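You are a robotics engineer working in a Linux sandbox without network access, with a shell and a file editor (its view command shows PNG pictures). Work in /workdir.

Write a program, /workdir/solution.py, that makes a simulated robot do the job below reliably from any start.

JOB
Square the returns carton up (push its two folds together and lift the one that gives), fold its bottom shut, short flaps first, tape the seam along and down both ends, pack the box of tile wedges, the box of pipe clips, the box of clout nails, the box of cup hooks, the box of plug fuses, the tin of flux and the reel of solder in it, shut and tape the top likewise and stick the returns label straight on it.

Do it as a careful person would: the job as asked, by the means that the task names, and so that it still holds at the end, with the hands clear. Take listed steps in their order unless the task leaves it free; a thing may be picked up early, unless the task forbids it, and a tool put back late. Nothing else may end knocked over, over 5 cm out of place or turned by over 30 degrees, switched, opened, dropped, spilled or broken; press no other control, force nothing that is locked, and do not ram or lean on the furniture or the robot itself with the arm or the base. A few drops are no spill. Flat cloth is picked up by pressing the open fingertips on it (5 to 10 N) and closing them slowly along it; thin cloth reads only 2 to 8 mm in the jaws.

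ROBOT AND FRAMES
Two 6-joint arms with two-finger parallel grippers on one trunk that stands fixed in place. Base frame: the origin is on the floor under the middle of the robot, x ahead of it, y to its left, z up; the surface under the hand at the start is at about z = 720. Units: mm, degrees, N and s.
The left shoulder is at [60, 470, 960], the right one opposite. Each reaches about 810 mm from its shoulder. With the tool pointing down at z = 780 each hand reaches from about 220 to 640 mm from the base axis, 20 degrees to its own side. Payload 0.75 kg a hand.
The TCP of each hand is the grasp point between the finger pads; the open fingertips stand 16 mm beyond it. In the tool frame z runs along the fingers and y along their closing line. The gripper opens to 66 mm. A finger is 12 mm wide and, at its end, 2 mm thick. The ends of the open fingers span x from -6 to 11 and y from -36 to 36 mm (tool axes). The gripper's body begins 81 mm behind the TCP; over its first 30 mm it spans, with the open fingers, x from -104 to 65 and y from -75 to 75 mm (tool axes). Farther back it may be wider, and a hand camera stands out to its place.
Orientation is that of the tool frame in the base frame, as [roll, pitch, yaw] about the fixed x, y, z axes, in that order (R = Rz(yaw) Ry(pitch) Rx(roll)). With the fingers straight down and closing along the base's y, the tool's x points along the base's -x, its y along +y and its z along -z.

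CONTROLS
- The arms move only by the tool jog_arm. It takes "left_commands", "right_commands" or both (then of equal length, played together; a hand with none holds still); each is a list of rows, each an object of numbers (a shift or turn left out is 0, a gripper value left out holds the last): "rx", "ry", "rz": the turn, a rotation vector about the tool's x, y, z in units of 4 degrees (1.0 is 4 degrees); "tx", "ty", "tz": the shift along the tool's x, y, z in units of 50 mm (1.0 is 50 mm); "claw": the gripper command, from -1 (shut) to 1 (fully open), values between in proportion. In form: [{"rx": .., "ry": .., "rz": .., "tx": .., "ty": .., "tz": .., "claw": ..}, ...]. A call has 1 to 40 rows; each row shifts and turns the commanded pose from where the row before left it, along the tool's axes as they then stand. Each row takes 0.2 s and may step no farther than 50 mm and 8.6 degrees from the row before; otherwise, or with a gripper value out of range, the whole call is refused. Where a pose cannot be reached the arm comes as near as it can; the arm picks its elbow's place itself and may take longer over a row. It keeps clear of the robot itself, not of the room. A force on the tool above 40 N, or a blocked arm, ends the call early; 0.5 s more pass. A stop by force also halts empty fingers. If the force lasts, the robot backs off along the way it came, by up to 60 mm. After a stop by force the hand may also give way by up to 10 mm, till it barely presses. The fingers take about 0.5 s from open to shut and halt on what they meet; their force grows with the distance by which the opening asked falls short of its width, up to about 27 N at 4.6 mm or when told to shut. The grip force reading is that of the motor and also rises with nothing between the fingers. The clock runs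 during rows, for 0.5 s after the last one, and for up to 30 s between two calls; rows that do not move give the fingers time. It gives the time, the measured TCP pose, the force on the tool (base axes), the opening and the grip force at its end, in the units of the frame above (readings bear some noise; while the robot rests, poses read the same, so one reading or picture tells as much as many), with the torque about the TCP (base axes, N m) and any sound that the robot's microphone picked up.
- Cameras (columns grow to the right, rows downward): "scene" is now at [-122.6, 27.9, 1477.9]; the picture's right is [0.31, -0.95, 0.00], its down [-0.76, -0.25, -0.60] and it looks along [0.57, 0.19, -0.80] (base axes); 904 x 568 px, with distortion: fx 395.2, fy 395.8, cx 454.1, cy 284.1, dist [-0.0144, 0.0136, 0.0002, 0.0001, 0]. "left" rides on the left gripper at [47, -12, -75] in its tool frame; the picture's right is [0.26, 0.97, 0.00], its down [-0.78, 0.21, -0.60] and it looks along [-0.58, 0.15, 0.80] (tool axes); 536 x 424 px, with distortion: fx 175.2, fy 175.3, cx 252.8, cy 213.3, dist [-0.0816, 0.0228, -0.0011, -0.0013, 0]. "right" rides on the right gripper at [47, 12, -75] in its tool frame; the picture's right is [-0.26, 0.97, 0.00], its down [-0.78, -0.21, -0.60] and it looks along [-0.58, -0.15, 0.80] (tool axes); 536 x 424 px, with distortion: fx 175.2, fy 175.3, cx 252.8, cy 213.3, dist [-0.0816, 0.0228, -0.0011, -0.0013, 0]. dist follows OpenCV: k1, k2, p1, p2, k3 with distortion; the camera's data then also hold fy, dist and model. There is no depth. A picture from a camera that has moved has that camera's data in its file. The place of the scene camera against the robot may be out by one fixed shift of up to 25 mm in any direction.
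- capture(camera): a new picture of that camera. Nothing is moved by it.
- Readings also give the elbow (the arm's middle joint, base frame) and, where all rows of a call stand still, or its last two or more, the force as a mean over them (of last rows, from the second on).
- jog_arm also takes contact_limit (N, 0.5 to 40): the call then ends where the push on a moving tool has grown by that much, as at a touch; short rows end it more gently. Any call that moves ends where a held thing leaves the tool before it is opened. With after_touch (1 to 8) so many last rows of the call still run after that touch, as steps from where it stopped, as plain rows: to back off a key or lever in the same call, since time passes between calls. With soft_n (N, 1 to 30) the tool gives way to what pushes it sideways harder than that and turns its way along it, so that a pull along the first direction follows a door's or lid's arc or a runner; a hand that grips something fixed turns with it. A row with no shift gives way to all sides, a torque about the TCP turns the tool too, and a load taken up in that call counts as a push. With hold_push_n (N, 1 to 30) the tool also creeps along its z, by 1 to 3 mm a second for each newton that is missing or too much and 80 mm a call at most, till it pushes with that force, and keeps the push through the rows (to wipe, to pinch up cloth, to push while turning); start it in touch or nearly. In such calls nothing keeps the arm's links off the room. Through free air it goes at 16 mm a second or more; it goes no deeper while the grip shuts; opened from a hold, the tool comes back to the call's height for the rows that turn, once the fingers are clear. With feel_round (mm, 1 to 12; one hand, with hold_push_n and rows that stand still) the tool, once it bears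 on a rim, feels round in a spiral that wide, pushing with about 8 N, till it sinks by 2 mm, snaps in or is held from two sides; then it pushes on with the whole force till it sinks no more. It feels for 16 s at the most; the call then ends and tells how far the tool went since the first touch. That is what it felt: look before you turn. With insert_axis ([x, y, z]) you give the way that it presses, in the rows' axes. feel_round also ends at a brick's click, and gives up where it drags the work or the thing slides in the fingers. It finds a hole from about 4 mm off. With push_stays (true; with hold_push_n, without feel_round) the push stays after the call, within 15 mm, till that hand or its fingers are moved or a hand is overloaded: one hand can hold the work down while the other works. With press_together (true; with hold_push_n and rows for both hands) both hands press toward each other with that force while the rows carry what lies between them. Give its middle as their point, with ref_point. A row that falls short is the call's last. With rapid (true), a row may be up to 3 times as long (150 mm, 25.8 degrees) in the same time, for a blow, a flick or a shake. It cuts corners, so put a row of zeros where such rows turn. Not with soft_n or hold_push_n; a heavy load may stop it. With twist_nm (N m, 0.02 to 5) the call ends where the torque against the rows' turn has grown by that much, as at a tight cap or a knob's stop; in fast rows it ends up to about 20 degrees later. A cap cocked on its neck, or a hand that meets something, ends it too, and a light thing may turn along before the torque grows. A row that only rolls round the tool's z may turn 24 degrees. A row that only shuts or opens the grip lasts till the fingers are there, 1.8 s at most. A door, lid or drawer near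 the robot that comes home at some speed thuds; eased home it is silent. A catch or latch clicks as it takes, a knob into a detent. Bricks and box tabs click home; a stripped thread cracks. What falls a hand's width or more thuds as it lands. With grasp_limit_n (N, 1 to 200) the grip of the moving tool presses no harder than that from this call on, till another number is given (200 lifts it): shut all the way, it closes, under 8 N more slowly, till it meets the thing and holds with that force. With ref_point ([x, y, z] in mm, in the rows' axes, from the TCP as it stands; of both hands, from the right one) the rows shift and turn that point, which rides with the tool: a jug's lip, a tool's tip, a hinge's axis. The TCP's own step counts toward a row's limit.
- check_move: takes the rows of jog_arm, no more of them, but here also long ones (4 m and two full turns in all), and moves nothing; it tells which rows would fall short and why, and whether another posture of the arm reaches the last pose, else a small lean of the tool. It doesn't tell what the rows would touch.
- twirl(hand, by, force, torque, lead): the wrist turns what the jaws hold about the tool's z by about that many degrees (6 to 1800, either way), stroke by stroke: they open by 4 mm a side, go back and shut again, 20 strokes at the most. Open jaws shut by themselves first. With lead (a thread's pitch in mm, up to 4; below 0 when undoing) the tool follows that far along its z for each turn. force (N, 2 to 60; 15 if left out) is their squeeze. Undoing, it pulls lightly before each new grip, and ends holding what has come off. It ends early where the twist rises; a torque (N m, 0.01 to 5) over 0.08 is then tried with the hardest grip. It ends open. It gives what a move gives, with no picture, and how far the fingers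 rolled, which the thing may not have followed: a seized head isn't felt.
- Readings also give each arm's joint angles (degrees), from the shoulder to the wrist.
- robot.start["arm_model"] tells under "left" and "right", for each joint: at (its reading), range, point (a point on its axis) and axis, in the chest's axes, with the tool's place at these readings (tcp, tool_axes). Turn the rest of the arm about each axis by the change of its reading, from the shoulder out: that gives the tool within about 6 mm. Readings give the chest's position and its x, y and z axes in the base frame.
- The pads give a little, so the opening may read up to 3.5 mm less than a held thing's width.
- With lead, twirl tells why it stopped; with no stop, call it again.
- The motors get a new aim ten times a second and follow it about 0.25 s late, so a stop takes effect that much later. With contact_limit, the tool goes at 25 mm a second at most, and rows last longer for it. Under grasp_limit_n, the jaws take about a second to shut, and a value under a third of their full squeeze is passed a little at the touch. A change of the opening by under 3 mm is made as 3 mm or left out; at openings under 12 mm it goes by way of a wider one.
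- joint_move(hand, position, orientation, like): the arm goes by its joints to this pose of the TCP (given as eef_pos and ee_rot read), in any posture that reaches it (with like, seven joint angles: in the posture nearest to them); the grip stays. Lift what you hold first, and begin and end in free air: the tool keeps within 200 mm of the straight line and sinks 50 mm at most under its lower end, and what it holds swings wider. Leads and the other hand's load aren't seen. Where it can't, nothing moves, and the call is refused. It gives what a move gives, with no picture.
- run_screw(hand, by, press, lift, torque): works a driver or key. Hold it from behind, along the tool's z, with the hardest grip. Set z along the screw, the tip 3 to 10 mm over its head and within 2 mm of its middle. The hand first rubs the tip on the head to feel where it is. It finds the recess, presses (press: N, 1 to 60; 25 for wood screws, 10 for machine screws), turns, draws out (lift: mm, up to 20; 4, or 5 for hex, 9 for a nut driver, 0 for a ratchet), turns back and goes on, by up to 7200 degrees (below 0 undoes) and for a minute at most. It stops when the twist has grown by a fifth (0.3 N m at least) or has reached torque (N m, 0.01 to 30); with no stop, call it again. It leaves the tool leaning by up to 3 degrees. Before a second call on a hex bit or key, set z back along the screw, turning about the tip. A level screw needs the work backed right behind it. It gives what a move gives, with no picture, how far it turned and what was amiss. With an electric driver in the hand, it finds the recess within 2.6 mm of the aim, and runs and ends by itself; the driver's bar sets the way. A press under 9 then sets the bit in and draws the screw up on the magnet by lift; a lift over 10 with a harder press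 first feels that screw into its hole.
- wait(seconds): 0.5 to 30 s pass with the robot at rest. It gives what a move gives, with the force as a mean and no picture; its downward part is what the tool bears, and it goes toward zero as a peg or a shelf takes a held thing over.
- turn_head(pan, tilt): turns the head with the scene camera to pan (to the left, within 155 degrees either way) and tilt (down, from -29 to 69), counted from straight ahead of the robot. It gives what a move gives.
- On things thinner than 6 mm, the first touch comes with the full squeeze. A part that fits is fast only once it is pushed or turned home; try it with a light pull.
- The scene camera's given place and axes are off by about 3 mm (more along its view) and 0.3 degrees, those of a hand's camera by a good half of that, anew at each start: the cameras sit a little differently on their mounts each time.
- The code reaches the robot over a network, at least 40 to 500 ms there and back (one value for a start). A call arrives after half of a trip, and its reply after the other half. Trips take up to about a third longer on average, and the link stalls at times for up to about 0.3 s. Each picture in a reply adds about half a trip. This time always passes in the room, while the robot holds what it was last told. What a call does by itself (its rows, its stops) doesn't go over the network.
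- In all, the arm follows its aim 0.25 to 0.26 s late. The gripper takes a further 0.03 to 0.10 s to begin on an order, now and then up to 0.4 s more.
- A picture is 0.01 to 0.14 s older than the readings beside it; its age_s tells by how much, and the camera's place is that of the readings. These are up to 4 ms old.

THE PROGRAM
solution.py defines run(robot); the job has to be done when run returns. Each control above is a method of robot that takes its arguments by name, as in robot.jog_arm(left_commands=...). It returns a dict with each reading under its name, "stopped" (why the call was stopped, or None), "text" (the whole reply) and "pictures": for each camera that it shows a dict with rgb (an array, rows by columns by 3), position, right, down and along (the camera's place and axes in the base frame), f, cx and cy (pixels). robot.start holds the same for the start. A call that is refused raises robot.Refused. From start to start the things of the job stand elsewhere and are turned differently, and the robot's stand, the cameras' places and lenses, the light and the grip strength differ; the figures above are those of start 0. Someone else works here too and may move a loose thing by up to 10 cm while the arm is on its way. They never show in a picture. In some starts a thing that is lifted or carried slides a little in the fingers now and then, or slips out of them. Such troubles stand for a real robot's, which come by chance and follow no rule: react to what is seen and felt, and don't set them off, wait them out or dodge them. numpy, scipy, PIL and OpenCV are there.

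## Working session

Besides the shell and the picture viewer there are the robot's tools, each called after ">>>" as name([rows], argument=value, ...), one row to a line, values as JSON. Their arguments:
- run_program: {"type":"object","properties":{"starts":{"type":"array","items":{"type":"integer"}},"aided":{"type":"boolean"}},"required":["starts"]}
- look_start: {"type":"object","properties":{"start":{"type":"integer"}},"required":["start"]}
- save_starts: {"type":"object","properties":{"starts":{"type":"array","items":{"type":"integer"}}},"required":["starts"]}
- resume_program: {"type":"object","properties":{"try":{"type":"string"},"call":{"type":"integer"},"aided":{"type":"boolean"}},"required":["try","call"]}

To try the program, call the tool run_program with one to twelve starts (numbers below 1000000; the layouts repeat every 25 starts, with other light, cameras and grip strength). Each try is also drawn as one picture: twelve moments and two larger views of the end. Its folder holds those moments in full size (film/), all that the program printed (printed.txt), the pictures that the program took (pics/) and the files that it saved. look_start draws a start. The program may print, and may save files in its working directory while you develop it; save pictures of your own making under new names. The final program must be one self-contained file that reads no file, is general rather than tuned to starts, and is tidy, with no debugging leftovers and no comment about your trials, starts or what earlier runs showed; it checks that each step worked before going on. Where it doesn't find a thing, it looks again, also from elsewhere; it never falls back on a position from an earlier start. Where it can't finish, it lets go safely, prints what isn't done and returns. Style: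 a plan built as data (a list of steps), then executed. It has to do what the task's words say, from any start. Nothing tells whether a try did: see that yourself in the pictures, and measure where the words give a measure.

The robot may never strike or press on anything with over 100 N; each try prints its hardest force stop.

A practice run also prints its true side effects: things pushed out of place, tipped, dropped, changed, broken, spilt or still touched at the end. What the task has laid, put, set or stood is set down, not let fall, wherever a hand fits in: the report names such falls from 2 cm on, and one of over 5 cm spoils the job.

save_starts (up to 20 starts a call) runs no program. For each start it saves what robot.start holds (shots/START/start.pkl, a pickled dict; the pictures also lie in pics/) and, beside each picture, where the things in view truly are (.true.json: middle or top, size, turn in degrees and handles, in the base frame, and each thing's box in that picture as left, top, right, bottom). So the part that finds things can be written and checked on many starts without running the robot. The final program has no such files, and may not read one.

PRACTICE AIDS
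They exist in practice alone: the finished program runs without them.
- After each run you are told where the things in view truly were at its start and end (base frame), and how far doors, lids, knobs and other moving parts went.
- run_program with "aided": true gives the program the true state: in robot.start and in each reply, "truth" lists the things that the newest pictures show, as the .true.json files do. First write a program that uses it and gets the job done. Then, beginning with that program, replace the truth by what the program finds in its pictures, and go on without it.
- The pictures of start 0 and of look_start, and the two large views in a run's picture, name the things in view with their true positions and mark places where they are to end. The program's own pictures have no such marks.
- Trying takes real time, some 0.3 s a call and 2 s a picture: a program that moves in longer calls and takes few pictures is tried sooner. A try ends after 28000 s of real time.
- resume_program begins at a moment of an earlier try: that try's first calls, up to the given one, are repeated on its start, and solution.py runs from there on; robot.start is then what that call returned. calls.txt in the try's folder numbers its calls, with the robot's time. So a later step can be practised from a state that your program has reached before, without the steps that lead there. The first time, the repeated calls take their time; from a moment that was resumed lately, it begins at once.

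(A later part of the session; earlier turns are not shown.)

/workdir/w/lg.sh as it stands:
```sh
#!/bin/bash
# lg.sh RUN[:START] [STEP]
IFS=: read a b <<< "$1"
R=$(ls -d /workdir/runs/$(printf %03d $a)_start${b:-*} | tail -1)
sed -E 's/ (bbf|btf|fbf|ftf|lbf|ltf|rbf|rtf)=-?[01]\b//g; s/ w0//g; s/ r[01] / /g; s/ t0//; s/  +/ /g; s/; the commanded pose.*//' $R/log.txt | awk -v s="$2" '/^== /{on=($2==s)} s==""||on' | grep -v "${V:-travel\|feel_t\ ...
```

>>> run_program(starts=[269,266,253,294,260,261,262,263,264,265,267,268], aided=true)

```text
start 269: the program ran to its end; ended at 1485 s after 515 calls; force stops 0; side effects: none; picture: runs/115_start269/film.png
truly, at the start (base frame, mm): returns carton middle [273.0, -42.0, 722.0], turned -73.0 degrees; box of tile wedges middle [490.0, 272.0, 738.0], turned 170.0 degrees; returns carton inside top [230.0, -54.0, 808.0], turned -73.0 degrees; box of pipe clips middle [220.0, 203.0, 737.0], turned -92.0 degrees; box of clout nails middle [401.0, 255.0, 736.0], turned -85.0 degrees; box of cup hooks middle [316.0, 245.0, 734.0], turned 49.0 degrees; box of plug fuses middle [342.0, 160.0, 731.0], turned 13.0 degrees; tin of flux middle [307.0, 339.0, 737.0], turned 105.0 degrees; reel of solder middle [560.0, 60.0, 734.0], turned -144.0 degrees; returns label middle [582.0, -363.0, 795.0], turned -87.0 degrees; returns carton front top flap middle [363.0, -15.0, 722.0], turned to 0.0 degrees (shut 90.0, open 0.0); returns carton left top flap middle [349.0, 18.0, 729.0], turned to 0.0 degrees (shut 90.0, open 0.0); returns carton left wall middle [263.0, -8.0, 729.0], turned to 2.0 degrees (shut 90.0, open 0.0); returns carton back top flap middle [412.0, -177.0, 732.0], turned to 0.0 degrees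 (shut 90.0, open 0.0); returns carton back wall middle [322.0, -204.0, 732.0], turned to 178.0 degrees (shut 90.0, open 0.0); returns carton left bottom flap middle [177.0, -34.0, 729.0], turned to 0.0 degrees (shut 90.0, open 0.0)
truly, at the end (base frame, mm): returns carton middle [451.0, 19.0, 772.0], turned -27.0 degrees; returns carton inside top [412.0, -59.0, 728.0], turned -27.0 degrees; reel of solder middle [435.0, -26.0, 767.0], turned -109.0 degrees; returns label middle [391.0, -97.0, 825.0], turned -117.0 degrees; red tape gun middle [343.0, -390.0, 749.0], turned 14.0 degrees; label feeder middle [608.0, -362.0, 757.0], turned -87.0 degrees; returns carton back wall middle [374.0, -137.0, 772.0], turned to 90.4 degrees (shut 90.0, open 0.0); returns carton back top flap middle [393.0, -98.0, 823.0], turned to 90.1 degrees (shut 90.0, open 0.0)
truly, parts that move: returns carton front top flap turns from 90 (shut) to 0 (open) degrees: 0 at the start, 0 to 90.3 on the way, 90.2 at the end; returns carton left top flap turns from 90 (shut) to 0 (open) degrees: 0 at the start, 0 to 137.4 on the way, 89.9 at the end; returns carton left wall turns from 90 (shut) to 0 (open) degrees: 2 at the start, 2 to 135 on the way, 89.6 at the end; returns carton back top flap turns from 90 (shut) to 0 (open) degrees: 0 at the start, -0.5 to 90.3 on the way, 90.1 at the end; returns carton back wall turns from 90 (shut) to 0 (open) degrees: 178 at the start, 45 to 178 on the way, 90.4 at the end; returns carton left bottom flap turns from 90 (shut) to 0 (open) degrees: 0 at the start, 0 to 144.8 on the way, 89.7 at the end; returns carton back bottom flap turns from 90 (shut) to 0 (open) degrees: 0 at the start, -5.2 to 90.3 on the way, 90 at the end; returns carton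 front bottom flap turns from 90 (shut) to 0 (open) degrees: 0 at the start, -1.5 to 90.3 on the way, 90 at the end
clear the working room: the box of clout nails is not where it was
pack the box of cup hooks: stopped in row 5 (left hand): the held thing left the tool; the commanded pose is now the measured one
done

start 266: the program ran to its end; ended at 1465 s after 443 calls; force stops 0; side effects: none; picture: runs/115_start266/film.png
truly, at the start (base frame, mm): box of tile wedges middle [465.0, 189.0, 738.0], turned 95.0 degrees; returns carton inside top [440.0, -3.0, 808.0], turned -103.0 degrees; box of pipe clips middle [465.0, 290.0, 737.0], turned 89.0 degrees; box of clout nails middle [584.0, 360.0, 736.0], turned -86.0 degrees; box of cup hooks middle [390.0, 379.0, 734.0], turned -78.0 degrees; box of plug fuses middle [669.0, 128.0, 731.0], turned 16.0 degrees; tin of flux middle [565.0, 212.0, 737.0], turned 63.0 degrees; reel of solder middle [665.0, 318.0, 734.0], turned 141.0 degrees; returns label middle [688.0, -267.0, 795.0], turned -99.0 degrees; returns carton front bottom flap middle [392.0, 8.0, 722.0], turned to 0.0 degrees (shut 90.0, open 0.0); returns carton left bottom flap middle [403.0, 41.0, 729.0], turned to 0.0 degrees (shut 90.0, open 0.0); returns carton back bottom flap middle [355.0, -158.0, 732.0], turned to 0.0 degrees (shut 90.0, open 0.0); returns carton left wall middle [491.0, 21.0, 729.0], turned to 2.0 degrees (shut 90.0, open 0.0); returns carton back wall middle [447.0, -179.0, 732.0], turned to 178.0 degrees (shut 90.0, open 0.0); returns carton front top flap middle [575.0, -33.0, 722.0], turned to 0.0 degrees (shut 90.0, open 0.0); returns carton left top flap middle [579.0, 2.0, 729.0], turned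 to 0.0 degrees (shut 90.0, open 0.0)
truly, at the end (base frame, mm): returns carton middle [450.0, 24.0, 772.0], turned -27.0 degrees; reel of solder middle [435.0, -24.0, 767.0], turned 125.0 degrees; returns label middle [389.0, -91.0, 825.0], turned -118.0 degrees; returns carton back wall middle [376.0, -133.0, 772.0], turned to 92.3 degrees (shut 90.0, open 0.0)
truly, parts that move: returns carton front bottom flap turns from 90 (shut) to 0 (open) degrees: 0 at the start, -1.5 to 90.4 on the way, 90 at the end; returns carton left bottom flap turns from 90 (shut) to 0 (open) degrees: 0 at the start, 0 to 143.4 on the way, 89.7 at the end; returns carton back bottom flap turns from 90 (shut) to 0 (open) degrees: 0 at the start, -4.5 to 90.3 on the way, 90 at the end; returns carton left wall turns from 90 (shut) to 0 (open) degrees: 2 at the start, 2 to 135 on the way, 87.7 at the end; returns carton back wall turns from 90 (shut) to 0 (open) degrees: 178 at the start, 45 to 178 on the way, 92.3 at the end; returns carton front top flap turns from 90 (shut) to 0 (open) degrees: 0 at the start, -0.2 to 90.3 on the way, 90.2 at the end; returns carton left top flap turns from 90 (shut) to 0 (open) degrees: 0 at the start, 0 to 146.2 on the way, 90 at the end; returns carton back top flap turns from 90 (shut) to 0 (open) degrees: 0 at the start, -0.8 to 90.3 on the way, 90.1 at the end
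slide the carton clear of the robot: stopped in row 12 (left hand): the arm was blocked (hand on something outside); the commanded pose is now the measured one
done

start 253: the program ran to its end; ended at 1493 s after 477 calls; force stops 0; side effects: none; picture: runs/115_start253/film.png
truly, at the start (base frame, mm): returns carton middle [363.0, -121.0, 722.0], turned -68.0 degrees; box of tile wedges middle [449.0, 102.0, 738.0], turned -177.0 degrees; returns carton inside top [321.0, -137.0, 808.0], turned -68.0 degrees; box of pipe clips middle [293.0, 108.0, 737.0], turned -24.0 degrees; box of clout nails middle [421.0, 309.0, 736.0], turned 18.0 degrees; box of cup hooks middle [321.0, 268.0, 734.0], turned -118.0 degrees; box of plug fuses middle [561.0, 236.0, 731.0], turned -153.0 degrees; tin of flux middle [541.0, -3.0, 737.0], turned -17.0 degrees; reel of solder middle [554.0, 100.0, 734.0], turned -3.0 degrees; returns label middle [716.0, -377.0, 795.0], turned -93.0 degrees; returns carton left wall middle [350.0, -88.0, 729.0], turned to 2.0 degrees (shut 90.0, open 0.0); returns carton left bottom flap middle [266.0, -122.0, 729.0], turned to 0.0 degrees (shut 90.0, open 0.0); returns carton front bottom flap middle [276.0, -156.0, 722.0], turned to 0.0 degrees (shut 90.0, open 0.0); returns carton left top flap middle [433.0, -54.0, 729.0], turned to 0.0 degrees (shut 90.0, open 0.0); returns carton front top flap middle [450.0, -85.0, 722.0], turned to 0.0 degrees (shut 90.0, open 0.0); returns carton back wall middle [426.0, -278.0, 732.0], turned to 178.0 degrees (shut 90.0, open 0.0)
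truly, at the end (base frame, mm): returns carton middle [452.0, 18.0, 772.0], turned -28.0 degrees; reel of solder middle [403.0, -94.0, 771.0], turned -1.0 degrees; returns label middle [395.0, -98.0, 825.0], turned -119.0 degrees; red tape gun middle [473.0, -480.0, 749.0], turned 21.0 degrees; returns carton back wall middle [376.0, -138.0, 772.0], turned to 92.3 degrees (shut 90.0, open 0.0); returns carton back top flap middle [397.0, -100.0, 823.0], turned to 90.0 degrees (shut 90.0, open 0.0)
truly, parts that move: returns carton left wall turns from 90 (shut) to 0 (open) degrees: 2 at the start, 2 to 135 on the way, 87.7 at the end; returns carton left bottom flap turns from 90 (shut) to 0 (open) degrees: 0 at the start, 0 to 148 on the way, 89.7 at the end; returns carton front bottom flap turns from 90 (shut) to 0 (open) degrees: 0 at the start, -1.5 to 90.3 on the way, 90 at the end; returns carton left top flap turns from 90 (shut) to 0 (open) degrees: 0 at the start, 0 to 143.8 on the way, 90 at the end; returns carton front top flap turns from 90 (shut) to 0 (open) degrees: 0 at the start, 0 to 90.3 on the way, 90.2 at the end; returns carton back wall turns from 90 (shut) to 0 (open) degrees: 178 at the start, 45 to 178 on the way, 92.3 at the end; returns carton back bottom flap turns from 90 (shut) to 0 (open) degrees: 0 at the start, -4.5 to 90.3 on the way, 90 at the end; returns carton back top flap turns from 90 (shut) to 0 (open) degrees: 0 at the start, -1.5 to 90.3 on the way, 90 at the end
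clear the working room: the tin of flux is not where it was
done

start 294: the program ran to its end; ended at 1535 s after 514 calls; force stops 0; side effects: none; picture: runs/115_start294/film.png
truly, at the start (base frame, mm): returns carton middle [273.0, -42.0, 722.0], turned -73.0 degrees; box of tile wedges middle [490.0, 272.0, 738.0], turned 170.0 degrees; returns carton inside top [230.0, -54.0, 808.0], turned -73.0 degrees; box of pipe clips middle [220.0, 203.0, 737.0], turned -92.0 degrees; box of clout nails middle [400.0, 255.0, 736.0], turned -85.0 degrees; box of cup hooks middle [316.0, 245.0, 734.0], turned 49.0 degrees; box of plug fuses middle [342.0, 160.0, 731.0], turned 13.0 degrees; tin of flux middle [307.0, 339.0, 737.0], turned 105.0 degrees; reel of solder middle [560.0, 60.0, 734.0], turned -144.0 degrees; returns label middle [583.0, -363.0, 795.0], turned -87.0 degrees; returns carton back top flap middle [412.0, -177.0, 732.0], turned to 0.0 degrees (shut 90.0, open 0.0); returns carton back wall middle [322.0, -204.0, 732.0], turned to 178.0 degrees (shut 90.0, open 0.0); returns carton front top flap middle [363.0, -14.0, 722.0], turned to 0.0 degrees (shut 90.0, open 0.0); returns carton left top flap middle [349.0, 18.0, 729.0], turned to 0.0 degrees (shut 90.0, open 0.0); returns carton left wall middle [263.0, -8.0, 729.0], turned to 2.0 degrees (shut 90.0, open 0.0); returns carton back bottom flap middle [232.0, -231.0, 732.0], turned to 0.0 degrees (shut 90.0, open 0.0)
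truly, at the end (base frame, mm): returns carton middle [450.0, 21.0, 772.0], turned -28.0 degrees; reel of solder middle [429.0, -25.0, 767.0], turned -96.0 degrees; returns label middle [388.0, -99.0, 825.0], turned -118.0 degrees; red tape gun middle [342.0, -393.0, 749.0], turned 16.0 degrees; label feeder middle [621.0, -360.0, 757.0], turned -89.0 degrees; returns carton back wall middle [375.0, -135.0, 772.0], turned to 92.3 degrees (shut 90.0, open 0.0); returns carton back top flap middle [395.0, -97.0, 823.0], turned to 90.0 degrees (shut 90.0, open 0.0)
truly, parts that move: returns carton back top flap turns from 90 (shut) to 0 (open) degrees: 0 at the start, -0.8 to 90.3 on the way, 90 at the end; returns carton back wall turns from 90 (shut) to 0 (open) degrees: 178 at the start, 45 to 178 on the way, 92.3 at the end; returns carton front top flap turns from 90 (shut) to 0 (open) degrees: 0 at the start, -0.3 to 90.3 on the way, 90.2 at the end; returns carton left top flap turns from 90 (shut) to 0 (open) degrees: 0 at the start, 0 to 146 on the way, 90 at the end; returns carton left wall turns from 90 (shut) to 0 (open) degrees: 2 at the start, 2 to 135 on the way, 87.7 at the end; returns carton back bottom flap turns from 90 (shut) to 0 (open) degrees: 0 at the start, -2.6 to 90.3 on the way, 90 at the end; returns carton left bottom flap turns from 90 (shut) to 0 (open) degrees: 0 at the start, 0 to 149.3 on the way, 89.7 at the end; returns carton front bottom flap turns from 90 (shut) to 0 (open) degrees: 0 at the start, -1.5 to 90.3 on the way, 90 at the end
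pack the box of tile wedges: the box of tile wedges has not got to its place
done

start 260: the program ran to its end; ended at 1348 s after 454 calls; force stops 0; side effects: none; picture: runs/115_start260/film.png
truly, at the start (base frame, mm): returns carton middle [338.0, -8.0, 722.0], turned -86.0 degrees; box of tile wedges middle [307.0, 243.0, 738.0], turned -95.0 degrees; returns carton inside top [294.0, -11.0, 808.0], turned -86.0 degrees; box of pipe clips middle [432.0, 203.0, 737.0], turned 48.0 degrees; box of clout nails middle [536.0, 195.0, 736.0], turned -7.0 degrees; box of cup hooks middle [483.0, 312.0, 734.0], turned 109.0 degrees; box of plug fuses middle [530.0, 86.0, 731.0], turned -154.0 degrees; tin of flux middle [564.0, 305.0, 737.0], turned -2.0 degrees; reel of solder middle [528.0, -105.0, 734.0], turned -30.0 degrees; returns label middle [668.0, -308.0, 795.0], turned -93.0 degrees; returns carton back wall middle [349.0, -177.0, 732.0], turned to 178.0 degrees (shut 90.0, open 0.0); returns carton left wall middle [336.0, 27.0, 729.0], turned to 2.0 degrees (shut 90.0, open 0.0); returns carton back top flap middle [443.0, -171.0, 732.0], turned to 0.0 degrees (shut 90.0, open 0.0); returns carton back bottom flap middle [256.0, -183.0, 732.0], turned to 0.0 degrees (shut 90.0, open 0.0); returns carton front top flap middle [432.0, -2.0, 722.0], turned to 0.0 degrees (shut 90.0, open 0.0); returns carton front bottom flap middle [245.0, -14.0, 722.0], turned to 0.0 degrees (shut 90.0, open 0.0)
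truly, at the end (base frame, mm): returns carton middle [450.0, 20.0, 772.0], turned -27.0 degrees; tin of flux middle [394.0, -104.0, 774.0], turned -13.0 degrees; returns label middle [397.0, -99.0, 825.0], turned -117.0 degrees; red tape gun middle [437.0, -484.0, 749.0], turned 17.0 degrees; returns carton back wall middle [376.0, -137.0, 772.0], turned to 92.3 degrees (shut 90.0, open 0.0); returns carton back top flap middle [396.0, -99.0, 823.0], turned to 90.0 degrees (shut 90.0, open 0.0)
truly, parts that move: returns carton back wall turns from 90 (shut) to 0 (open) degrees: 178 at the start, 45 to 178 on the way, 92.3 at the end; returns carton left wall turns from 90 (shut) to 0 (open) degrees: 2 at the start, 2 to 135 on the way, 87.7 at the end; returns carton back top flap turns from 90 (shut) to 0 (open) degrees: 0 at the start, -1.5 to 90.3 on the way, 90 at the end; returns carton back bottom flap turns from 90 (shut) to 0 (open) degrees: 0 at the start, -2.9 to 90.3 on the way, 90 at the end; returns carton front top flap turns from 90 (shut) to 0 (open) degrees: 0 at the start, 0 to 90.3 on the way, 90.2 at the end; returns carton front bottom flap turns from 90 (shut) to 0 (open) degrees: 0 at the start, -1.5 to 90.3 on the way, 90 at the end; returns carton left bottom flap turns from 90 (shut) to 0 (open) degrees: 0 at the start, 0 to 149.2 on the way, 89.7 at the end; returns carton left top flap turns from 90 (shut) to 0 (open) degrees: 0 at the start, 0 to 144.1 on the way, 90 at the end
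clear the working room: the box of tile wedges is not where it was
done

start 261: the program ran to its end; ended at 1316 s after 430 calls; force stops 0; side effects: none; picture: runs/115_start261/film.png
truly, at the start (base frame, mm): returns carton middle [390.0, 25.0, 722.0], turned -90.0 degrees; box of tile wedges middle [380.0, 254.0, 738.0], turned 63.0 degrees; returns carton inside top [345.0, 25.0, 808.0], turned -90.0 degrees; box of pipe clips middle [248.0, 321.0, 737.0], turned -22.0 degrees; box of clout nails middle [630.0, 210.0, 736.0], turned -164.0 degrees; box of cup hooks middle [412.0, 352.0, 734.0], turned 86.0 degrees; box of plug fuses middle [451.0, 235.0, 731.0], turned -90.0 degrees; tin of flux middle [520.0, 316.0, 737.0], turned 109.0 degrees; reel of solder middle [331.0, 413.0, 734.0], turned -147.0 degrees; returns label middle [615.0, -295.0, 795.0], turned -90.0 degrees; returns carton left bottom flap middle [300.0, 60.0, 729.0], turned to 0.0 degrees (shut 90.0, open 0.0); returns carton front bottom flap middle [296.0, 25.0, 722.0], turned to 0.0 degrees (shut 90.0, open 0.0); returns carton left wall middle [390.0, 60.0, 729.0], turned to 2.0 degrees (shut 90.0, open 0.0); returns carton back bottom flap middle [296.0, -145.0, 732.0], turned to 0.0 degrees (shut 90.0, open 0.0); returns carton back wall middle [390.0, -145.0, 732.0], turned to 178.0 degrees (shut 90.0, open 0.0); returns carton left top flap middle [480.0, 60.0, 729.0], turned to 0.0 degrees (shut 90.0, open 0.0)
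truly, at the end (base frame, mm): returns carton middle [453.0, 21.0, 772.0], turned -28.0 degrees; reel of solder middle [433.0, -30.0, 767.0], turned -158.0 degrees; returns label middle [398.0, -103.0, 825.0], turned -118.0 degrees; red tape gun middle [425.0, -420.0, 749.0], turned 7.0 degrees; returns carton back wall middle [376.0, -135.0, 772.0], turned to 91.9 degrees (shut 90.0, open 0.0); returns carton back top flap middle [397.0, -97.0, 823.0], turned to 90.0 degrees (shut 90.0, open 0.0)
truly, parts that move: returns carton left bottom flap turns from 90 (shut) to 0 (open) degrees: 0 at the start, 0 to 144.7 on the way, 89.7 at the end; returns carton front bottom flap turns from 90 (shut) to 0 (open) degrees: 0 at the start, -1.5 to 90.3 on the way, 90 at the end; returns carton left wall turns from 90 (shut) to 0 (open) degrees: 2 at the start, 2 to 135 on the way, 88.1 at the end; returns carton back bottom flap turns from 90 (shut) to 0 (open) degrees: 0 at the start, -3.4 to 90.3 on the way, 90 at the end; returns carton back wall turns from 90 (shut) to 0 (open) degrees: 178 at the start, 45 to 178 on the way, 91.9 at the end; returns carton left top flap turns from 90 (shut) to 0 (open) degrees: 0 at the start, 0 to 141.8 on the way, 90 at the end; returns carton front top flap turns from 90 (shut) to 0 (open) degrees: 0 at the start, 0 to 90.3 on the way, 90.2 at the end; returns carton back top flap turns from 90 (shut) to 0 (open) degrees: 0 at the start, -1.2 to 90.3 on the way, 90 at the end
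pack the tin of flux: the tin of flux is not where it was
done

start 262: the program ran to its end; ended at 1326 s after 462 calls; force stops 0; side effects: none; picture: runs/115_start262/film.png
truly, at the start (base frame, mm): returns carton middle [422.0, 46.0, 722.0], turned -93.0 degrees; box of tile wedges middle [459.0, 268.0, 738.0], turned -73.0 degrees; returns carton inside top [377.0, 49.0, 808.0], turned -93.0 degrees; box of pipe clips middle [554.0, 226.0, 737.0], turned -12.0 degrees; box of clout nails middle [416.0, 372.0, 736.0], turned -121.0 degrees; box of cup hooks middle [324.0, 243.0, 734.0], turned 69.0 degrees; box of plug fuses middle [665.0, 193.0, 731.0], turned 44.0 degrees; tin of flux middle [569.0, 326.0, 737.0], turned -125.0 degrees; reel of solder middle [660.0, 293.0, 734.0], turned 88.0 degrees; returns label middle [693.0, -279.0, 795.0], turned -55.0 degrees; returns carton back bottom flap middle [318.0, -118.0, 732.0], turned to 0.0 degrees (shut 90.0, open 0.0); returns carton front bottom flap middle [328.0, 52.0, 722.0], turned to 0.0 degrees (shut 90.0, open 0.0); returns carton left bottom flap middle [334.0, 86.0, 729.0], turned to 0.0 degrees (shut 90.0, open 0.0); returns carton back wall middle [412.0, -124.0, 732.0], turned to 178.0 degrees (shut 90.0, open 0.0); returns carton left wall middle [424.0, 81.0, 729.0], turned to 2.0 degrees (shut 90.0, open 0.0); returns carton back top flap middle [505.0, -129.0, 732.0], turned to 0.0 degrees (shut 90.0, open 0.0)
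truly, at the end (base frame, mm): returns carton middle [451.0, 24.0, 772.0], turned -28.0 degrees; reel of solder middle [439.0, -15.0, 767.0], turned 74.0 degrees; returns label middle [397.0, -94.0, 825.0], turned -117.0 degrees; red tape gun middle [451.0, -339.0, 749.0], turned -4.0 degrees; returns carton back wall middle [376.0, -133.0, 772.0], turned to 92.3 degrees (shut 90.0, open 0.0); returns carton back top flap middle [396.0, -95.0, 823.0], turned to 90.1 degrees (shut 90.0, open 0.0)
truly, parts that move: returns carton back bottom flap turns from 90 (shut) to 0 (open) degrees: 0 at the start, -5.6 to 90.3 on the way, 90 at the end; returns carton front bottom flap turns from 90 (shut) to 0 (open) degrees: 0 at the start, -1.5 to 90.3 on the way, 90 at the end; returns carton left bottom flap turns from 90 (shut) to 0 (open) degrees: 0 at the start, 0 to 145.6 on the way, 89.7 at the end; returns carton back wall turns from 90 (shut) to 0 (open) degrees: 178 at the start, 45 to 178 on the way, 92.3 at the end; returns carton left wall turns from 90 (shut) to 0 (open) degrees: 2 at the start, 2 to 135 on the way, 87.7 at the end; returns carton back top flap turns from 90 (shut) to 0 (open) degrees: 0 at the start, -0.1 to 90.3 on the way, 90.1 at the end; returns carton left top flap turns from 90 (shut) to 0 (open) degrees: 0 at the start, 0 to 145.8 on the way, 90 at the end; returns carton front top flap turns from 90 (shut) to 0 (open) degrees: 0 at the start, -1.5 to 90.3 on the way, 90.2 at the end
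pack the box of plug fuses: the left hand cannot reach [657. 192. 747.]
done

start 263: the program ran to its end; ended at 1484 s after 447 calls; force stops 0; side effects: none; picture: runs/115_start263/film.png
truly, at the start (base frame, mm): box of tile wedges middle [274.0, 129.0, 738.0], turned 123.0 degrees; returns carton inside top [377.0, -82.0, 808.0], turned -105.0 degrees; box of pipe clips middle [385.0, 271.0, 737.0], turned -141.0 degrees; box of clout nails middle [612.0, 283.0, 736.0], turned -97.0 degrees; box of cup hooks middle [255.0, 258.0, 734.0], turned 52.0 degrees; box of plug fuses middle [516.0, 266.0, 731.0], turned 97.0 degrees; tin of flux middle [373.0, 170.0, 737.0], turned 97.0 degrees; reel of solder middle [620.0, -99.0, 734.0], turned -152.0 degrees; returns label middle [621.0, -388.0, 795.0], turned -91.0 degrees; returns carton left wall middle [429.0, -60.0, 729.0], turned to 2.0 degrees (shut 90.0, open 0.0); returns carton front bottom flap middle [329.0, -69.0, 722.0], turned to 0.0 degrees (shut 90.0, open 0.0); returns carton left bottom flap middle [342.0, -36.0, 729.0], turned to 0.0 degrees (shut 90.0, open 0.0); returns carton back wall middle [376.0, -258.0, 732.0], turned to 178.0 degrees (shut 90.0, open 0.0); returns carton front top flap middle [511.0, -118.0, 722.0], turned to 0.0 degrees (shut 90.0, open 0.0); returns carton left top flap middle [516.0, -83.0, 729.0], turned to 0.0 degrees (shut 90.0, open 0.0); returns carton back bottom flap middle [285.0, -233.0, 732.0], turned to 0.0 degrees (shut 90.0, open 0.0)
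truly, at the end (base frame, mm): returns carton middle [451.0, 22.0, 772.0], turned -28.0 degrees; tin of flux middle [397.0, -102.0, 774.0], turned 110.0 degrees; reel of solder middle [425.0, -23.0, 767.0], turned 172.0 degrees; returns label middle [389.0, -98.0, 825.0], turned -118.0 degrees; red tape gun middle [487.0, -541.0, 749.0], turned -5.0 degrees; returns carton back wall middle [376.0, -135.0, 772.0], turned to 92.3 degrees (shut 90.0, open 0.0); returns carton back top flap middle [396.0, -97.0, 823.0], turned to 90.1 degrees (shut 90.0, open 0.0)
truly, parts that move: returns carton left wall turns from 90 (shut) to 0 (open) degrees: 2 at the start, 2 to 135 on the way, 87.7 at the end; returns carton front bottom flap turns from 90 (shut) to 0 (open) degrees: 0 at the start, -1.5 to 90.3 on the way, 90 at the end; returns carton left bottom flap turns from 90 (shut) to 0 (open) degrees: 0 at the start, 0 to 148.5 on the way, 89.7 at the end; returns carton back wall turns from 90 (shut) to 0 (open) degrees: 178 at the start, 45 to 178 on the way, 92.3 at the end; returns carton front top flap turns from 90 (shut) to 0 (open) degrees: 0 at the start, 0 to 90.3 on the way, 90.2 at the end; returns carton left top flap turns from 90 (shut) to 0 (open) degrees: 0 at the start, 0 to 147.1 on the way, 90 at the end; returns carton back bottom flap turns from 90 (shut) to 0 (open) degrees: 0 at the start, -5.9 to 90.3 on the way, 90 at the end; returns carton back top flap turns from 90 (shut) to 0 (open) degrees: 0 at the start, -0.1 to 90.3 on the way, 90.1 at the end
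done

start 264: the program ran to its end; ended at 1342 s after 455 calls; force stops 0; side effects: none; picture: runs/115_start264/film.png
truly, at the start (base frame, mm): box of tile wedges middle [336.0, 201.0, 738.0], turned -101.0 degrees; returns carton inside top [286.0, -54.0, 808.0], turned -87.0 degrees; box of pipe clips middle [238.0, 181.0, 737.0], turned 101.0 degrees; box of clout nails middle [425.0, 142.0, 736.0], turned 144.0 degrees; box of cup hooks middle [267.0, 300.0, 734.0], turned 127.0 degrees; box of plug fuses middle [522.0, 235.0, 731.0], turned -38.0 degrees; tin of flux middle [406.0, 307.0, 737.0], turned 176.0 degrees; reel of solder middle [575.0, 33.0, 734.0], turned -105.0 degrees; returns label middle [632.0, -312.0, 795.0], turned -106.0 degrees; returns carton left wall middle [329.0, -16.0, 729.0], turned to 2.0 degrees (shut 90.0, open 0.0); returns carton left top flap middle [419.0, -11.0, 729.0], turned to 0.0 degrees (shut 90.0, open 0.0); returns carton front top flap middle [425.0, -46.0, 722.0], turned to 0.0 degrees (shut 90.0, open 0.0); returns carton left bottom flap middle [239.0, -22.0, 729.0], turned to 0.0 degrees (shut 90.0, open 0.0); returns carton front bottom flap middle [237.0, -57.0, 722.0], turned to 0.0 degrees (shut 90.0, open 0.0); returns carton back wall middle [341.0, -221.0, 732.0], turned to 178.0 degrees (shut 90.0, open 0.0); returns carton back top flap middle [435.0, -215.0, 732.0], turned to 0.0 degrees (shut 90.0, open 0.0)
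truly, at the end (base frame, mm): returns carton middle [475.0, 8.0, 772.0], turned -26.0 degrees; box of tile wedges middle [477.0, -128.0, 745.0], turned -29.0 degrees; box of pipe clips middle [519.0, -60.0, 744.0], turned 154.0 degrees; box of plug fuses middle [470.0, -120.0, 774.0], turned -27.0 degrees; tin of flux middle [412.0, -107.0, 774.0], turned -178.0 degrees; reel of solder middle [460.0, -35.0, 767.0], turned -102.0 degrees; returns label middle [632.0, -312.0, 795.0], turned -106.0 degrees; red tape gun middle [396.0, -448.0, 749.0], turned 8.0 degrees; returns carton back top flap middle [393.0, -145.0, 866.0], turned to -0.2 degrees (shut 90.0, open 0.0); returns carton back wall middle [393.0, -145.0, 772.0], turned to 87.9 degrees (shut 90.0, open 0.0)
truly, parts that move: returns carton left wall turns from 90 (shut) to 0 (open) degrees: 2 at the start, 2 to 134.8 on the way, 92.1 at the end; returns carton left top flap turns from 90 (shut) to 0 (open) degrees: 0 at the start, 0 to 131.5 on the way, 79.2 at the end; returns carton front top flap turns from 90 (shut) to 0 (open) degrees: 0 at the start, -0.4 to 12.3 on the way, 12 at the end; returns carton left bottom flap turns from 90 (shut) to 0 (open) degrees: 0 at the start, 0 to 149.7 on the way, 89.7 at the end; returns carton front bottom flap turns from 90 (shut) to 0 (open) degrees: 0 at the start, -1.5 to 90.3 on the way, 90 at the end; returns carton back wall turns from 90 (shut) to 0 (open) degrees: 178 at the start, 45.2 to 178 on the way, 87.9 at the end; returns carton back top flap turns from 90 (shut) to 0 (open) degrees: 0 at the start, -1.5 to 2.1 on the way, -0.2 at the end; returns carton back bottom flap turns from 90 (shut) to 0 (open) degrees: 0 at the start, -3.2 to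 90.3 on the way, 90 at the end
pack the reel of solder: the reel of solder is too heavy to lift from there
fold the top shut: a flap does not go down
fold the top shut: a flap does not go down
fold the top shut: the left hand cannot get at its long flap
fold the top shut: the left hand cannot get at its long flap
fold the top shut: the left hand cannot get at its long flap
FAILED at 16

start 265: the program ran to its end; ended at 1534 s after 489 calls; force stops 0; side effects: none; picture: runs/115_start265/film.png
truly, at the start (base frame, mm): returns carton middle [419.0, -93.0, 722.0], turned -83.0 degrees; box of tile wedges middle [451.0, 180.0, 738.0], turned -92.0 degrees; returns carton inside top [375.0, -99.0, 808.0], turned -83.0 degrees; box of pipe clips middle [295.0, 149.0, 737.0], turned 84.0 degrees; box of clout nails middle [360.0, 250.0, 736.0], turned -52.0 degrees; box of cup hooks middle [540.0, 240.0, 734.0], turned -95.0 degrees; box of plug fuses middle [493.0, 84.0, 731.0], turned -50.0 degrees; tin of flux middle [600.0, 119.0, 737.0], turned 157.0 degrees; reel of solder middle [648.0, -125.0, 734.0], turned 95.0 degrees; returns label middle [666.0, -359.0, 795.0], turned -75.0 degrees; returns carton back wall middle [439.0, -262.0, 732.0], turned to 178.0 degrees (shut 90.0, open 0.0); returns carton back bottom flap middle [346.0, -273.0, 732.0], turned to 0.0 degrees (shut 90.0, open 0.0); returns carton back top flap middle [532.0, -251.0, 732.0], turned to 0.0 degrees (shut 90.0, open 0.0); returns carton front bottom flap middle [326.0, -104.0, 722.0], turned to 0.0 degrees (shut 90.0, open 0.0); returns carton left wall middle [415.0, -59.0, 729.0], turned to 2.0 degrees (shut 90.0, open 0.0); returns carton left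 bottom flap middle [326.0, -69.0, 729.0], turned to 0.0 degrees (shut 90.0, open 0.0)
truly, at the end (base frame, mm): returns carton middle [460.0, 17.0, 772.0], turned -27.0 degrees; tin of flux middle [408.0, -110.0, 774.0], turned 159.0 degrees; returns label middle [407.0, -102.0, 825.0], turned -116.0 degrees; red tape gun middle [481.0, -549.0, 749.0], turned 3.0 degrees; returns carton back wall middle [388.0, -141.0, 772.0], turned to 92.3 degrees (shut 90.0, open 0.0); returns carton back top flap middle [407.0, -103.0, 823.0], turned to 89.9 degrees (shut 90.0, open 0.0)
truly, parts that move: returns carton back wall turns from 90 (shut) to 0 (open) degrees: 178 at the start, 45 to 178 on the way, 92.3 at the end; returns carton back bottom flap turns from 90 (shut) to 0 (open) degrees: 0 at the start, -4.1 to 90.3 on the way, 90 at the end; returns carton back top flap turns from 90 (shut) to 0 (open) degrees: 0 at the start, -0.5 to 90.3 on the way, 89.9 at the end; returns carton front bottom flap turns from 90 (shut) to 0 (open) degrees: 0 at the start, -1.5 to 90.3 on the way, 90 at the end; returns carton left wall turns from 90 (shut) to 0 (open) degrees: 2 at the start, 2 to 135 on the way, 87.7 at the end; returns carton left bottom flap turns from 90 (shut) to 0 (open) degrees: 0 at the start, 0 to 142.6 on the way, 89.7 at the end; returns carton left top flap turns from 90 (shut) to 0 (open) degrees: 0 at the start, -0.1 to 143.2 on the way, 89.9 at the end; returns carton front top flap turns from 90 (shut) to 0 (open) degrees: 0 at the start, -0.1 to 90.3 on the way, 90.2 at the end
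tape the top: the tape does not run down the near end
done

start 267: the program ran to its end; ended at 1475 s after 495 calls; force stops 0; side effects: none; picture: runs/115_start267/film.png
truly, at the start (base frame, mm): box of tile wedges middle [541.0, 310.0, 738.0], turned 14.0 degrees; returns carton inside top [349.0, 2.0, 808.0], turned -85.0 degrees; box of pipe clips middle [304.0, 206.0, 737.0], turned 12.0 degrees; box of clout nails middle [447.0, 200.0, 736.0], turned -147.0 degrees; box of cup hooks middle [313.0, 322.0, 734.0], turned 59.0 degrees; box of plug fuses middle [615.0, 91.0, 731.0], turned -62.0 degrees; tin of flux middle [546.0, 208.0, 737.0], turned 135.0 degrees; reel of solder middle [663.0, 191.0, 734.0], turned -93.0 degrees; returns label middle [654.0, -297.0, 795.0], turned -85.0 degrees; returns carton front bottom flap middle [300.0, -2.0, 722.0], turned to 0.0 degrees (shut 90.0, open 0.0); returns carton left bottom flap middle [300.0, 33.0, 729.0], turned to 0.0 degrees (shut 90.0, open 0.0); returns carton left wall middle [390.0, 41.0, 729.0], turned to 2.0 degrees (shut 90.0, open 0.0); returns carton back bottom flap middle [314.0, -172.0, 732.0], turned to 0.0 degrees (shut 90.0, open 0.0); returns carton back wall middle [407.0, -164.0, 732.0], turned to 178.0 degrees (shut 90.0, open 0.0); returns carton left top flap middle [480.0, 48.0, 729.0], turned to 0.0 degrees (shut 90.0, open 0.0); returns carton front top flap middle [487.0, 13.0, 722.0], turned to 0.0 degrees (shut 90.0, open 0.0)
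truly, at the end (base frame, mm): returns carton middle [453.0, 17.0, 772.0], turned -28.0 degrees; reel of solder middle [433.0, -26.0, 767.0], turned -80.0 degrees; returns label middle [395.0, -100.0, 825.0], turned -118.0 degrees; red tape gun middle [559.0, -479.0, 749.0], turned 2.0 degrees; returns carton back wall middle [377.0, -139.0, 772.0], turned to 91.8 degrees (shut 90.0, open 0.0); returns carton back top flap middle [397.0, -101.0, 823.0], turned to 90.0 degrees (shut 90.0, open 0.0)
truly, parts that move: returns carton front bottom flap turns from 90 (shut) to 0 (open) degrees: 0 at the start, -1.5 to 90.4 on the way, 90 at the end; returns carton left bottom flap turns from 90 (shut) to 0 (open) degrees: 0 at the start, 0 to 142.4 on the way, 89.7 at the end; returns carton left wall turns from 90 (shut) to 0 (open) degrees: 2 at the start, 2 to 135 on the way, 88.2 at the end; returns carton back bottom flap turns from 90 (shut) to 0 (open) degrees: 0 at the start, -4.9 to 90.4 on the way, 90 at the end; returns carton back wall turns from 90 (shut) to 0 (open) degrees: 178 at the start, 45 to 178 on the way, 91.8 at the end; returns carton left top flap turns from 90 (shut) to 0 (open) degrees: 0 at the start, 0 to 140.8 on the way, 90 at the end; returns carton front top flap turns from 90 (shut) to 0 (open) degrees: 0 at the start, 0 to 90.3 on the way, 90.2 at the end; returns carton back top flap turns from 90 (shut) to 0 (open) degrees: 0 at the start, -0.7 to 90.3 on the way, 90 at the end
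tape the bottom: stopped in row 5 (right hand): the held thing left the tool; the commanded pose is now the measured one
pack the box of clout nails: stopped in row 5 (left hand): the held thing left the tool; the commanded pose is now the measured one
done

start 268: the program ran to its end; ended at 1496 s after 477 calls; force stops 0; side effects: none; picture: runs/115_start268/film.png
truly, at the start (base frame, mm): returns carton middle [477.0, 30.0, 722.0], turned -101.0 degrees; box of tile wedges middle [655.0, 295.0, 738.0], turned -176.0 degrees; returns carton inside top [433.0, 38.0, 808.0], turned -101.0 degrees; box of pipe clips middle [316.0, 328.0, 737.0], turned 131.0 degrees; box of clout nails middle [403.0, 447.0, 736.0], turned 36.0 degrees; box of cup hooks middle [502.0, 398.0, 734.0], turned -58.0 degrees; box of plug fuses middle [588.0, 413.0, 731.0], turned -121.0 degrees; tin of flux middle [677.0, 173.0, 737.0], turned 131.0 degrees; reel of solder middle [512.0, 298.0, 734.0], turned 117.0 degrees; returns label middle [665.0, -245.0, 795.0], turned -90.0 degrees; returns carton front bottom flap middle [385.0, 47.0, 722.0], turned to 0.0 degrees (shut 90.0, open 0.0); returns carton left bottom flap middle [395.0, 81.0, 729.0], turned to 0.0 degrees (shut 90.0, open 0.0); returns carton back bottom flap middle [354.0, -120.0, 732.0], turned to 0.0 degrees (shut 90.0, open 0.0); returns carton left wall middle [484.0, 64.0, 729.0], turned to 2.0 degrees (shut 90.0, open 0.0); returns carton right bottom flap middle [351.0, -155.0, 725.0], turned to -0.0 degrees (shut 90.0, open 0.0); returns carton back wall middle [446.0, -137.0, 732.0], turned to 178.0 degrees (shut 90.0, open 0.0)
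truly, at the end (base frame, mm): returns carton middle [445.0, 22.0, 772.0], turned -28.0 degrees; reel of solder middle [429.0, -25.0, 767.0], turned 104.0 degrees; returns label middle [385.0, -98.0, 825.0], turned -118.0 degrees; red tape gun middle [477.0, -371.0, 749.0], turned 7.0 degrees; returns carton back wall middle [369.0, -135.0, 772.0], turned to 92.1 degrees (shut 90.0, open 0.0)
truly, parts that move: returns carton front bottom flap turns from 90 (shut) to 0 (open) degrees: 0 at the start, -1.5 to 90.3 on the way, 90 at the end; returns carton left bottom flap turns from 90 (shut) to 0 (open) degrees: 0 at the start, 0 to 147.5 on the way, 89.7 at the end; returns carton back bottom flap turns from 90 (shut) to 0 (open) degrees: 0 at the start, -3.2 to 90.3 on the way, 90 at the end; returns carton left wall turns from 90 (shut) to 0 (open) degrees: 2 at the start, 2 to 135 on the way, 87.9 at the end; returns carton right bottom flap turns from 90 (shut) to 0 (open) degrees: -0 at the start, -0 to 148.6 on the way, 89.7 at the end; returns carton back wall turns from 90 (shut) to 0 (open) degrees: 178 at the start, 45 to 178 on the way, 92.1 at the end; returns carton left top flap turns from 90 (shut) to 0 (open) degrees: 0 at the start, 0 to 146 on the way, 90 at the end; returns carton front top flap turns from 90 (shut) to 0 (open) degrees: 0 at the start, 0 to 90.3 on the way, 90.2 at the end
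tape the bottom: the tape does not cover the seam
done
```

```bash
cd /workdir; V=zzz W=190 w/lg.sh 115:264 16 | head -64; V=zzz W=190 w/lg.sh 115:269 16 | head -22
```

```text
== 16 fold the top shut n=386 t=1054 cpu=113
 [387s] C 450,20,772 y-28 t90 bw=92
 carton 416,-57,152 -> 416,-57,153 q0.86
388 travel L 259,27,898 e 1,2,-1 F 0,2,1 w66
389 grip L 262,26,898 e 3,1,-1 F -3,4,0
390 travel R 556,-173,893 e -1,-1,-1 F -4,-4,0 w66
391 grip R 558,-173,893 e 1,0,-2 F -3,-1,0
392 fold_short_flaps L 356,-16,831 e 9,5,5 F 7,-8,3 R 468,-122,821 e -13,8,-15 r2 F -6,-1,4
393 fold_short_flaps L 350,-14,822 e 3,7,-4 F -2,7,4
394 fold_short_flaps L 343,-12,808 e 6,4,5 F 8,-9,0 R 472,-126,818 e -13,6,-13 r2 F -11,0,12
396 hold_far_flap L 260,29,902 e 2,3,3 F 3,-6,0
397 hold_far_flap R 472,-126,818 e 0,0,0 F 5,2,29
398 travel L 522,56,889 e 2,2,-4 F -4,4,0
399 fold_long_flap L 498,7,802 e 30,44,-37 r5 F -1,12,4
!! fold the top shut: a flap does not go down
401 back_out R 556,-172,892 e -2,0,-2 F -5,-4,0
402 travel R 316,-468,1053 e -1,1,0 F 3,0,1
403 back_out L 520,55,899 e 0,1,6 F 6,-6,0
404 travel L 318,474,1051 e 3,1,-2 F 3,0,1
 [405s] C 435,-28,772 y-24 t90 bw=89 rtf=81
 carton 416,-57,153 -> 401,-105,156 7,-3 q0.77
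 carton 416,-57,153 -> 401,-105,156 8,45 q0.67
 carton 416,-57,153 -> 401,-100,159 46,-7 q0.66
 carton 416,-57,153 -> 401,-105,156 32,64 q0.68
 [406s] C 435,-28,772 y-24 t90 bw=89 rtf=81
 carton 401,-105,156 -> 399,-109,157 q0.65
 carton 401,-105,156 -> 399,-109,158 q0.67
 carton 401,-105,156 -> 399,-108,157 q0.66
 carton 401,-105,156 -> 399,-108,158 q0.65
 carton 401,-105,156 -> 292,-162,131 q-0.00
 carton 401,-105,156 -> 400,-106,156 7,1 q0.78
407 travel L 452,21,805 e -3,2,0 F -5,3,2
408 grip L 454,21,806 e -2,2,1 F -2,1,0 w66
409 travel R 343,-235,801 e -1,-2,0 F 1,-1,1
410 grip R 343,-235,800 e -1,-2,0 F 1,-1,1 w66
411 slide L 476,66,809 e 0,1,3 F 6,-3,-4 w66 R 346,-177,798 e -1,0,-3 F 1,1,-4 w66
412 travel L 317,471,1054 e 1,-1,1 F 4,0,1 w66
413 travel R 317,-469,1050 e 0,0,-2 F 1,0,-2 w66
 [414s] C 460,12,772 y-28 t90 bw=89
 carton 412,-55,152 -> 418,-66,154 q0.69
 carton 412,-55,152 -> 418,-66,154 q0.71
 carton 412,-55,152 -> 419,-65,153 q0.70
 carton 412,-55,152 -> 449,-21,-152 q0.44
 carton 412,-55,152 -> 331,-101,151 q-0.04
 carton 412,-55,152 -> 421,-63,152 7,0 q0.83
415 travel R 558,-178,892 e -4,-1,-3 F -6,-3,0 w66
416 grip R 559,-177,891 e -3,0,-4 F -4,-3,0
417 hold_far_flap R 474,-135,818 e -9,0,-13 r2 F -9,0,11
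418 hold_far_flap R 474,-135,817 e 0,0,-1 F 0,0,28
419 travel L 501,62,890 e 2,1,-3 F -4,3,0 w66
420 grip L 504,62,892 e 5,1,-1 F -2,1,0
421 fold_long_flap L 490,11,836 e 44,40,-3 r5 F 7,11,23
!! fold the top shut: a flap does not go down
422 back_out R 561,-177,893 e -1,0,-2 F -5,-4,0
423 travel R 318,-468,1051 e 1,1,-1 F 3,1,1
424 back_out L 500,61,898 e 1,0,5 F 5,-6,0
425 travel L 318,471,1051 e 2,-1,-2 F 3,0,2
 [426s] C 440,-20,772 y-25 t90 bw=88 rtf=88
 carton 421,-63,152 -> 402,-97,155 12,0 q0.79
 carton 421,-63,152 -> 402,-97,155 12,28 q0.69
 carton 421,-63,152 -> 405,-92,158 44,-8 q0.72
 carton 421,-63,152 -> 403,-97,155 12,106 q0.80
 [427s] C 440,-20,772 y-25 t90 bw=88 rtf=88
 carton 402,-97,155 -> 403,-98,156 q0.56
== 16 fold the top shut n=416 t=1129 cpu=123
 [417s] C 449,23,772 y-28 t90 bw=92
 carton 415,-57,153 -> 414,-56,153 q0.76
418 travel L 253,24,899 e -2,0,1 F -2,4,0 w66
419 grip L 254,23,900 e -1,-2,1 F -2,4,0
420 travel R 556,-169,896 e 0,1,1 F -5,-3,-1 w66
421 grip R 559,-168,897 e 3,3,2 F 1,0,1
422 fold_short_flaps L 351,-17,828 e 5,4,2 F 7,-7,2 R 467,-119,824 e -13,10,-12 r2 F -9,0,4
423 fold_short_flaps L 345,-16,824 e 0,5,-2 F -2,6,5
424 fold_short_flaps L 333,-14,806 e -1,1,3 F 8,-7,1 R 472,-124,820 e -11,7,-10 r2 F -12,-3,11
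426 hold_far_flap L 254,25,901 e -2,0,2 F 3,-6,0
427 hold_far_flap R 473,-124,820 e 1,0,0 F -1,-2,21
428 travel L 516,58,893 e -2,3,0 F 3,-1,1
429 fold_long_flap L 473,-28,839 e 6,7,0 r2 F 4,0,22
 [430s] C 450,19,772 y-27 t90 bbf=90 bw=90 fbf=90 ftf=90 rbf=90 rtf=113 rw=90
 carton 414,-56,153 -> 416,-60,154 q0.86
431 fold_long_flaps R 474,-164,950 e -1,0,0 F 5,3,0
432 travel R 347,-185,894 e 0,1,0 F 5,4,-1
433 fold_long_flap R 397,-97,840 e -2,-1,-1 F -8,-9,28
435 fold_long_flaps R 349,-185,895 e 1,1,1 F -3,-2,-1
436 travel R 312,-474,1051 e -1,1,-1 F 5,0,2
437 fold_long_flaps L 517,56,897 e -1,0,4 F 6,-6,1
```

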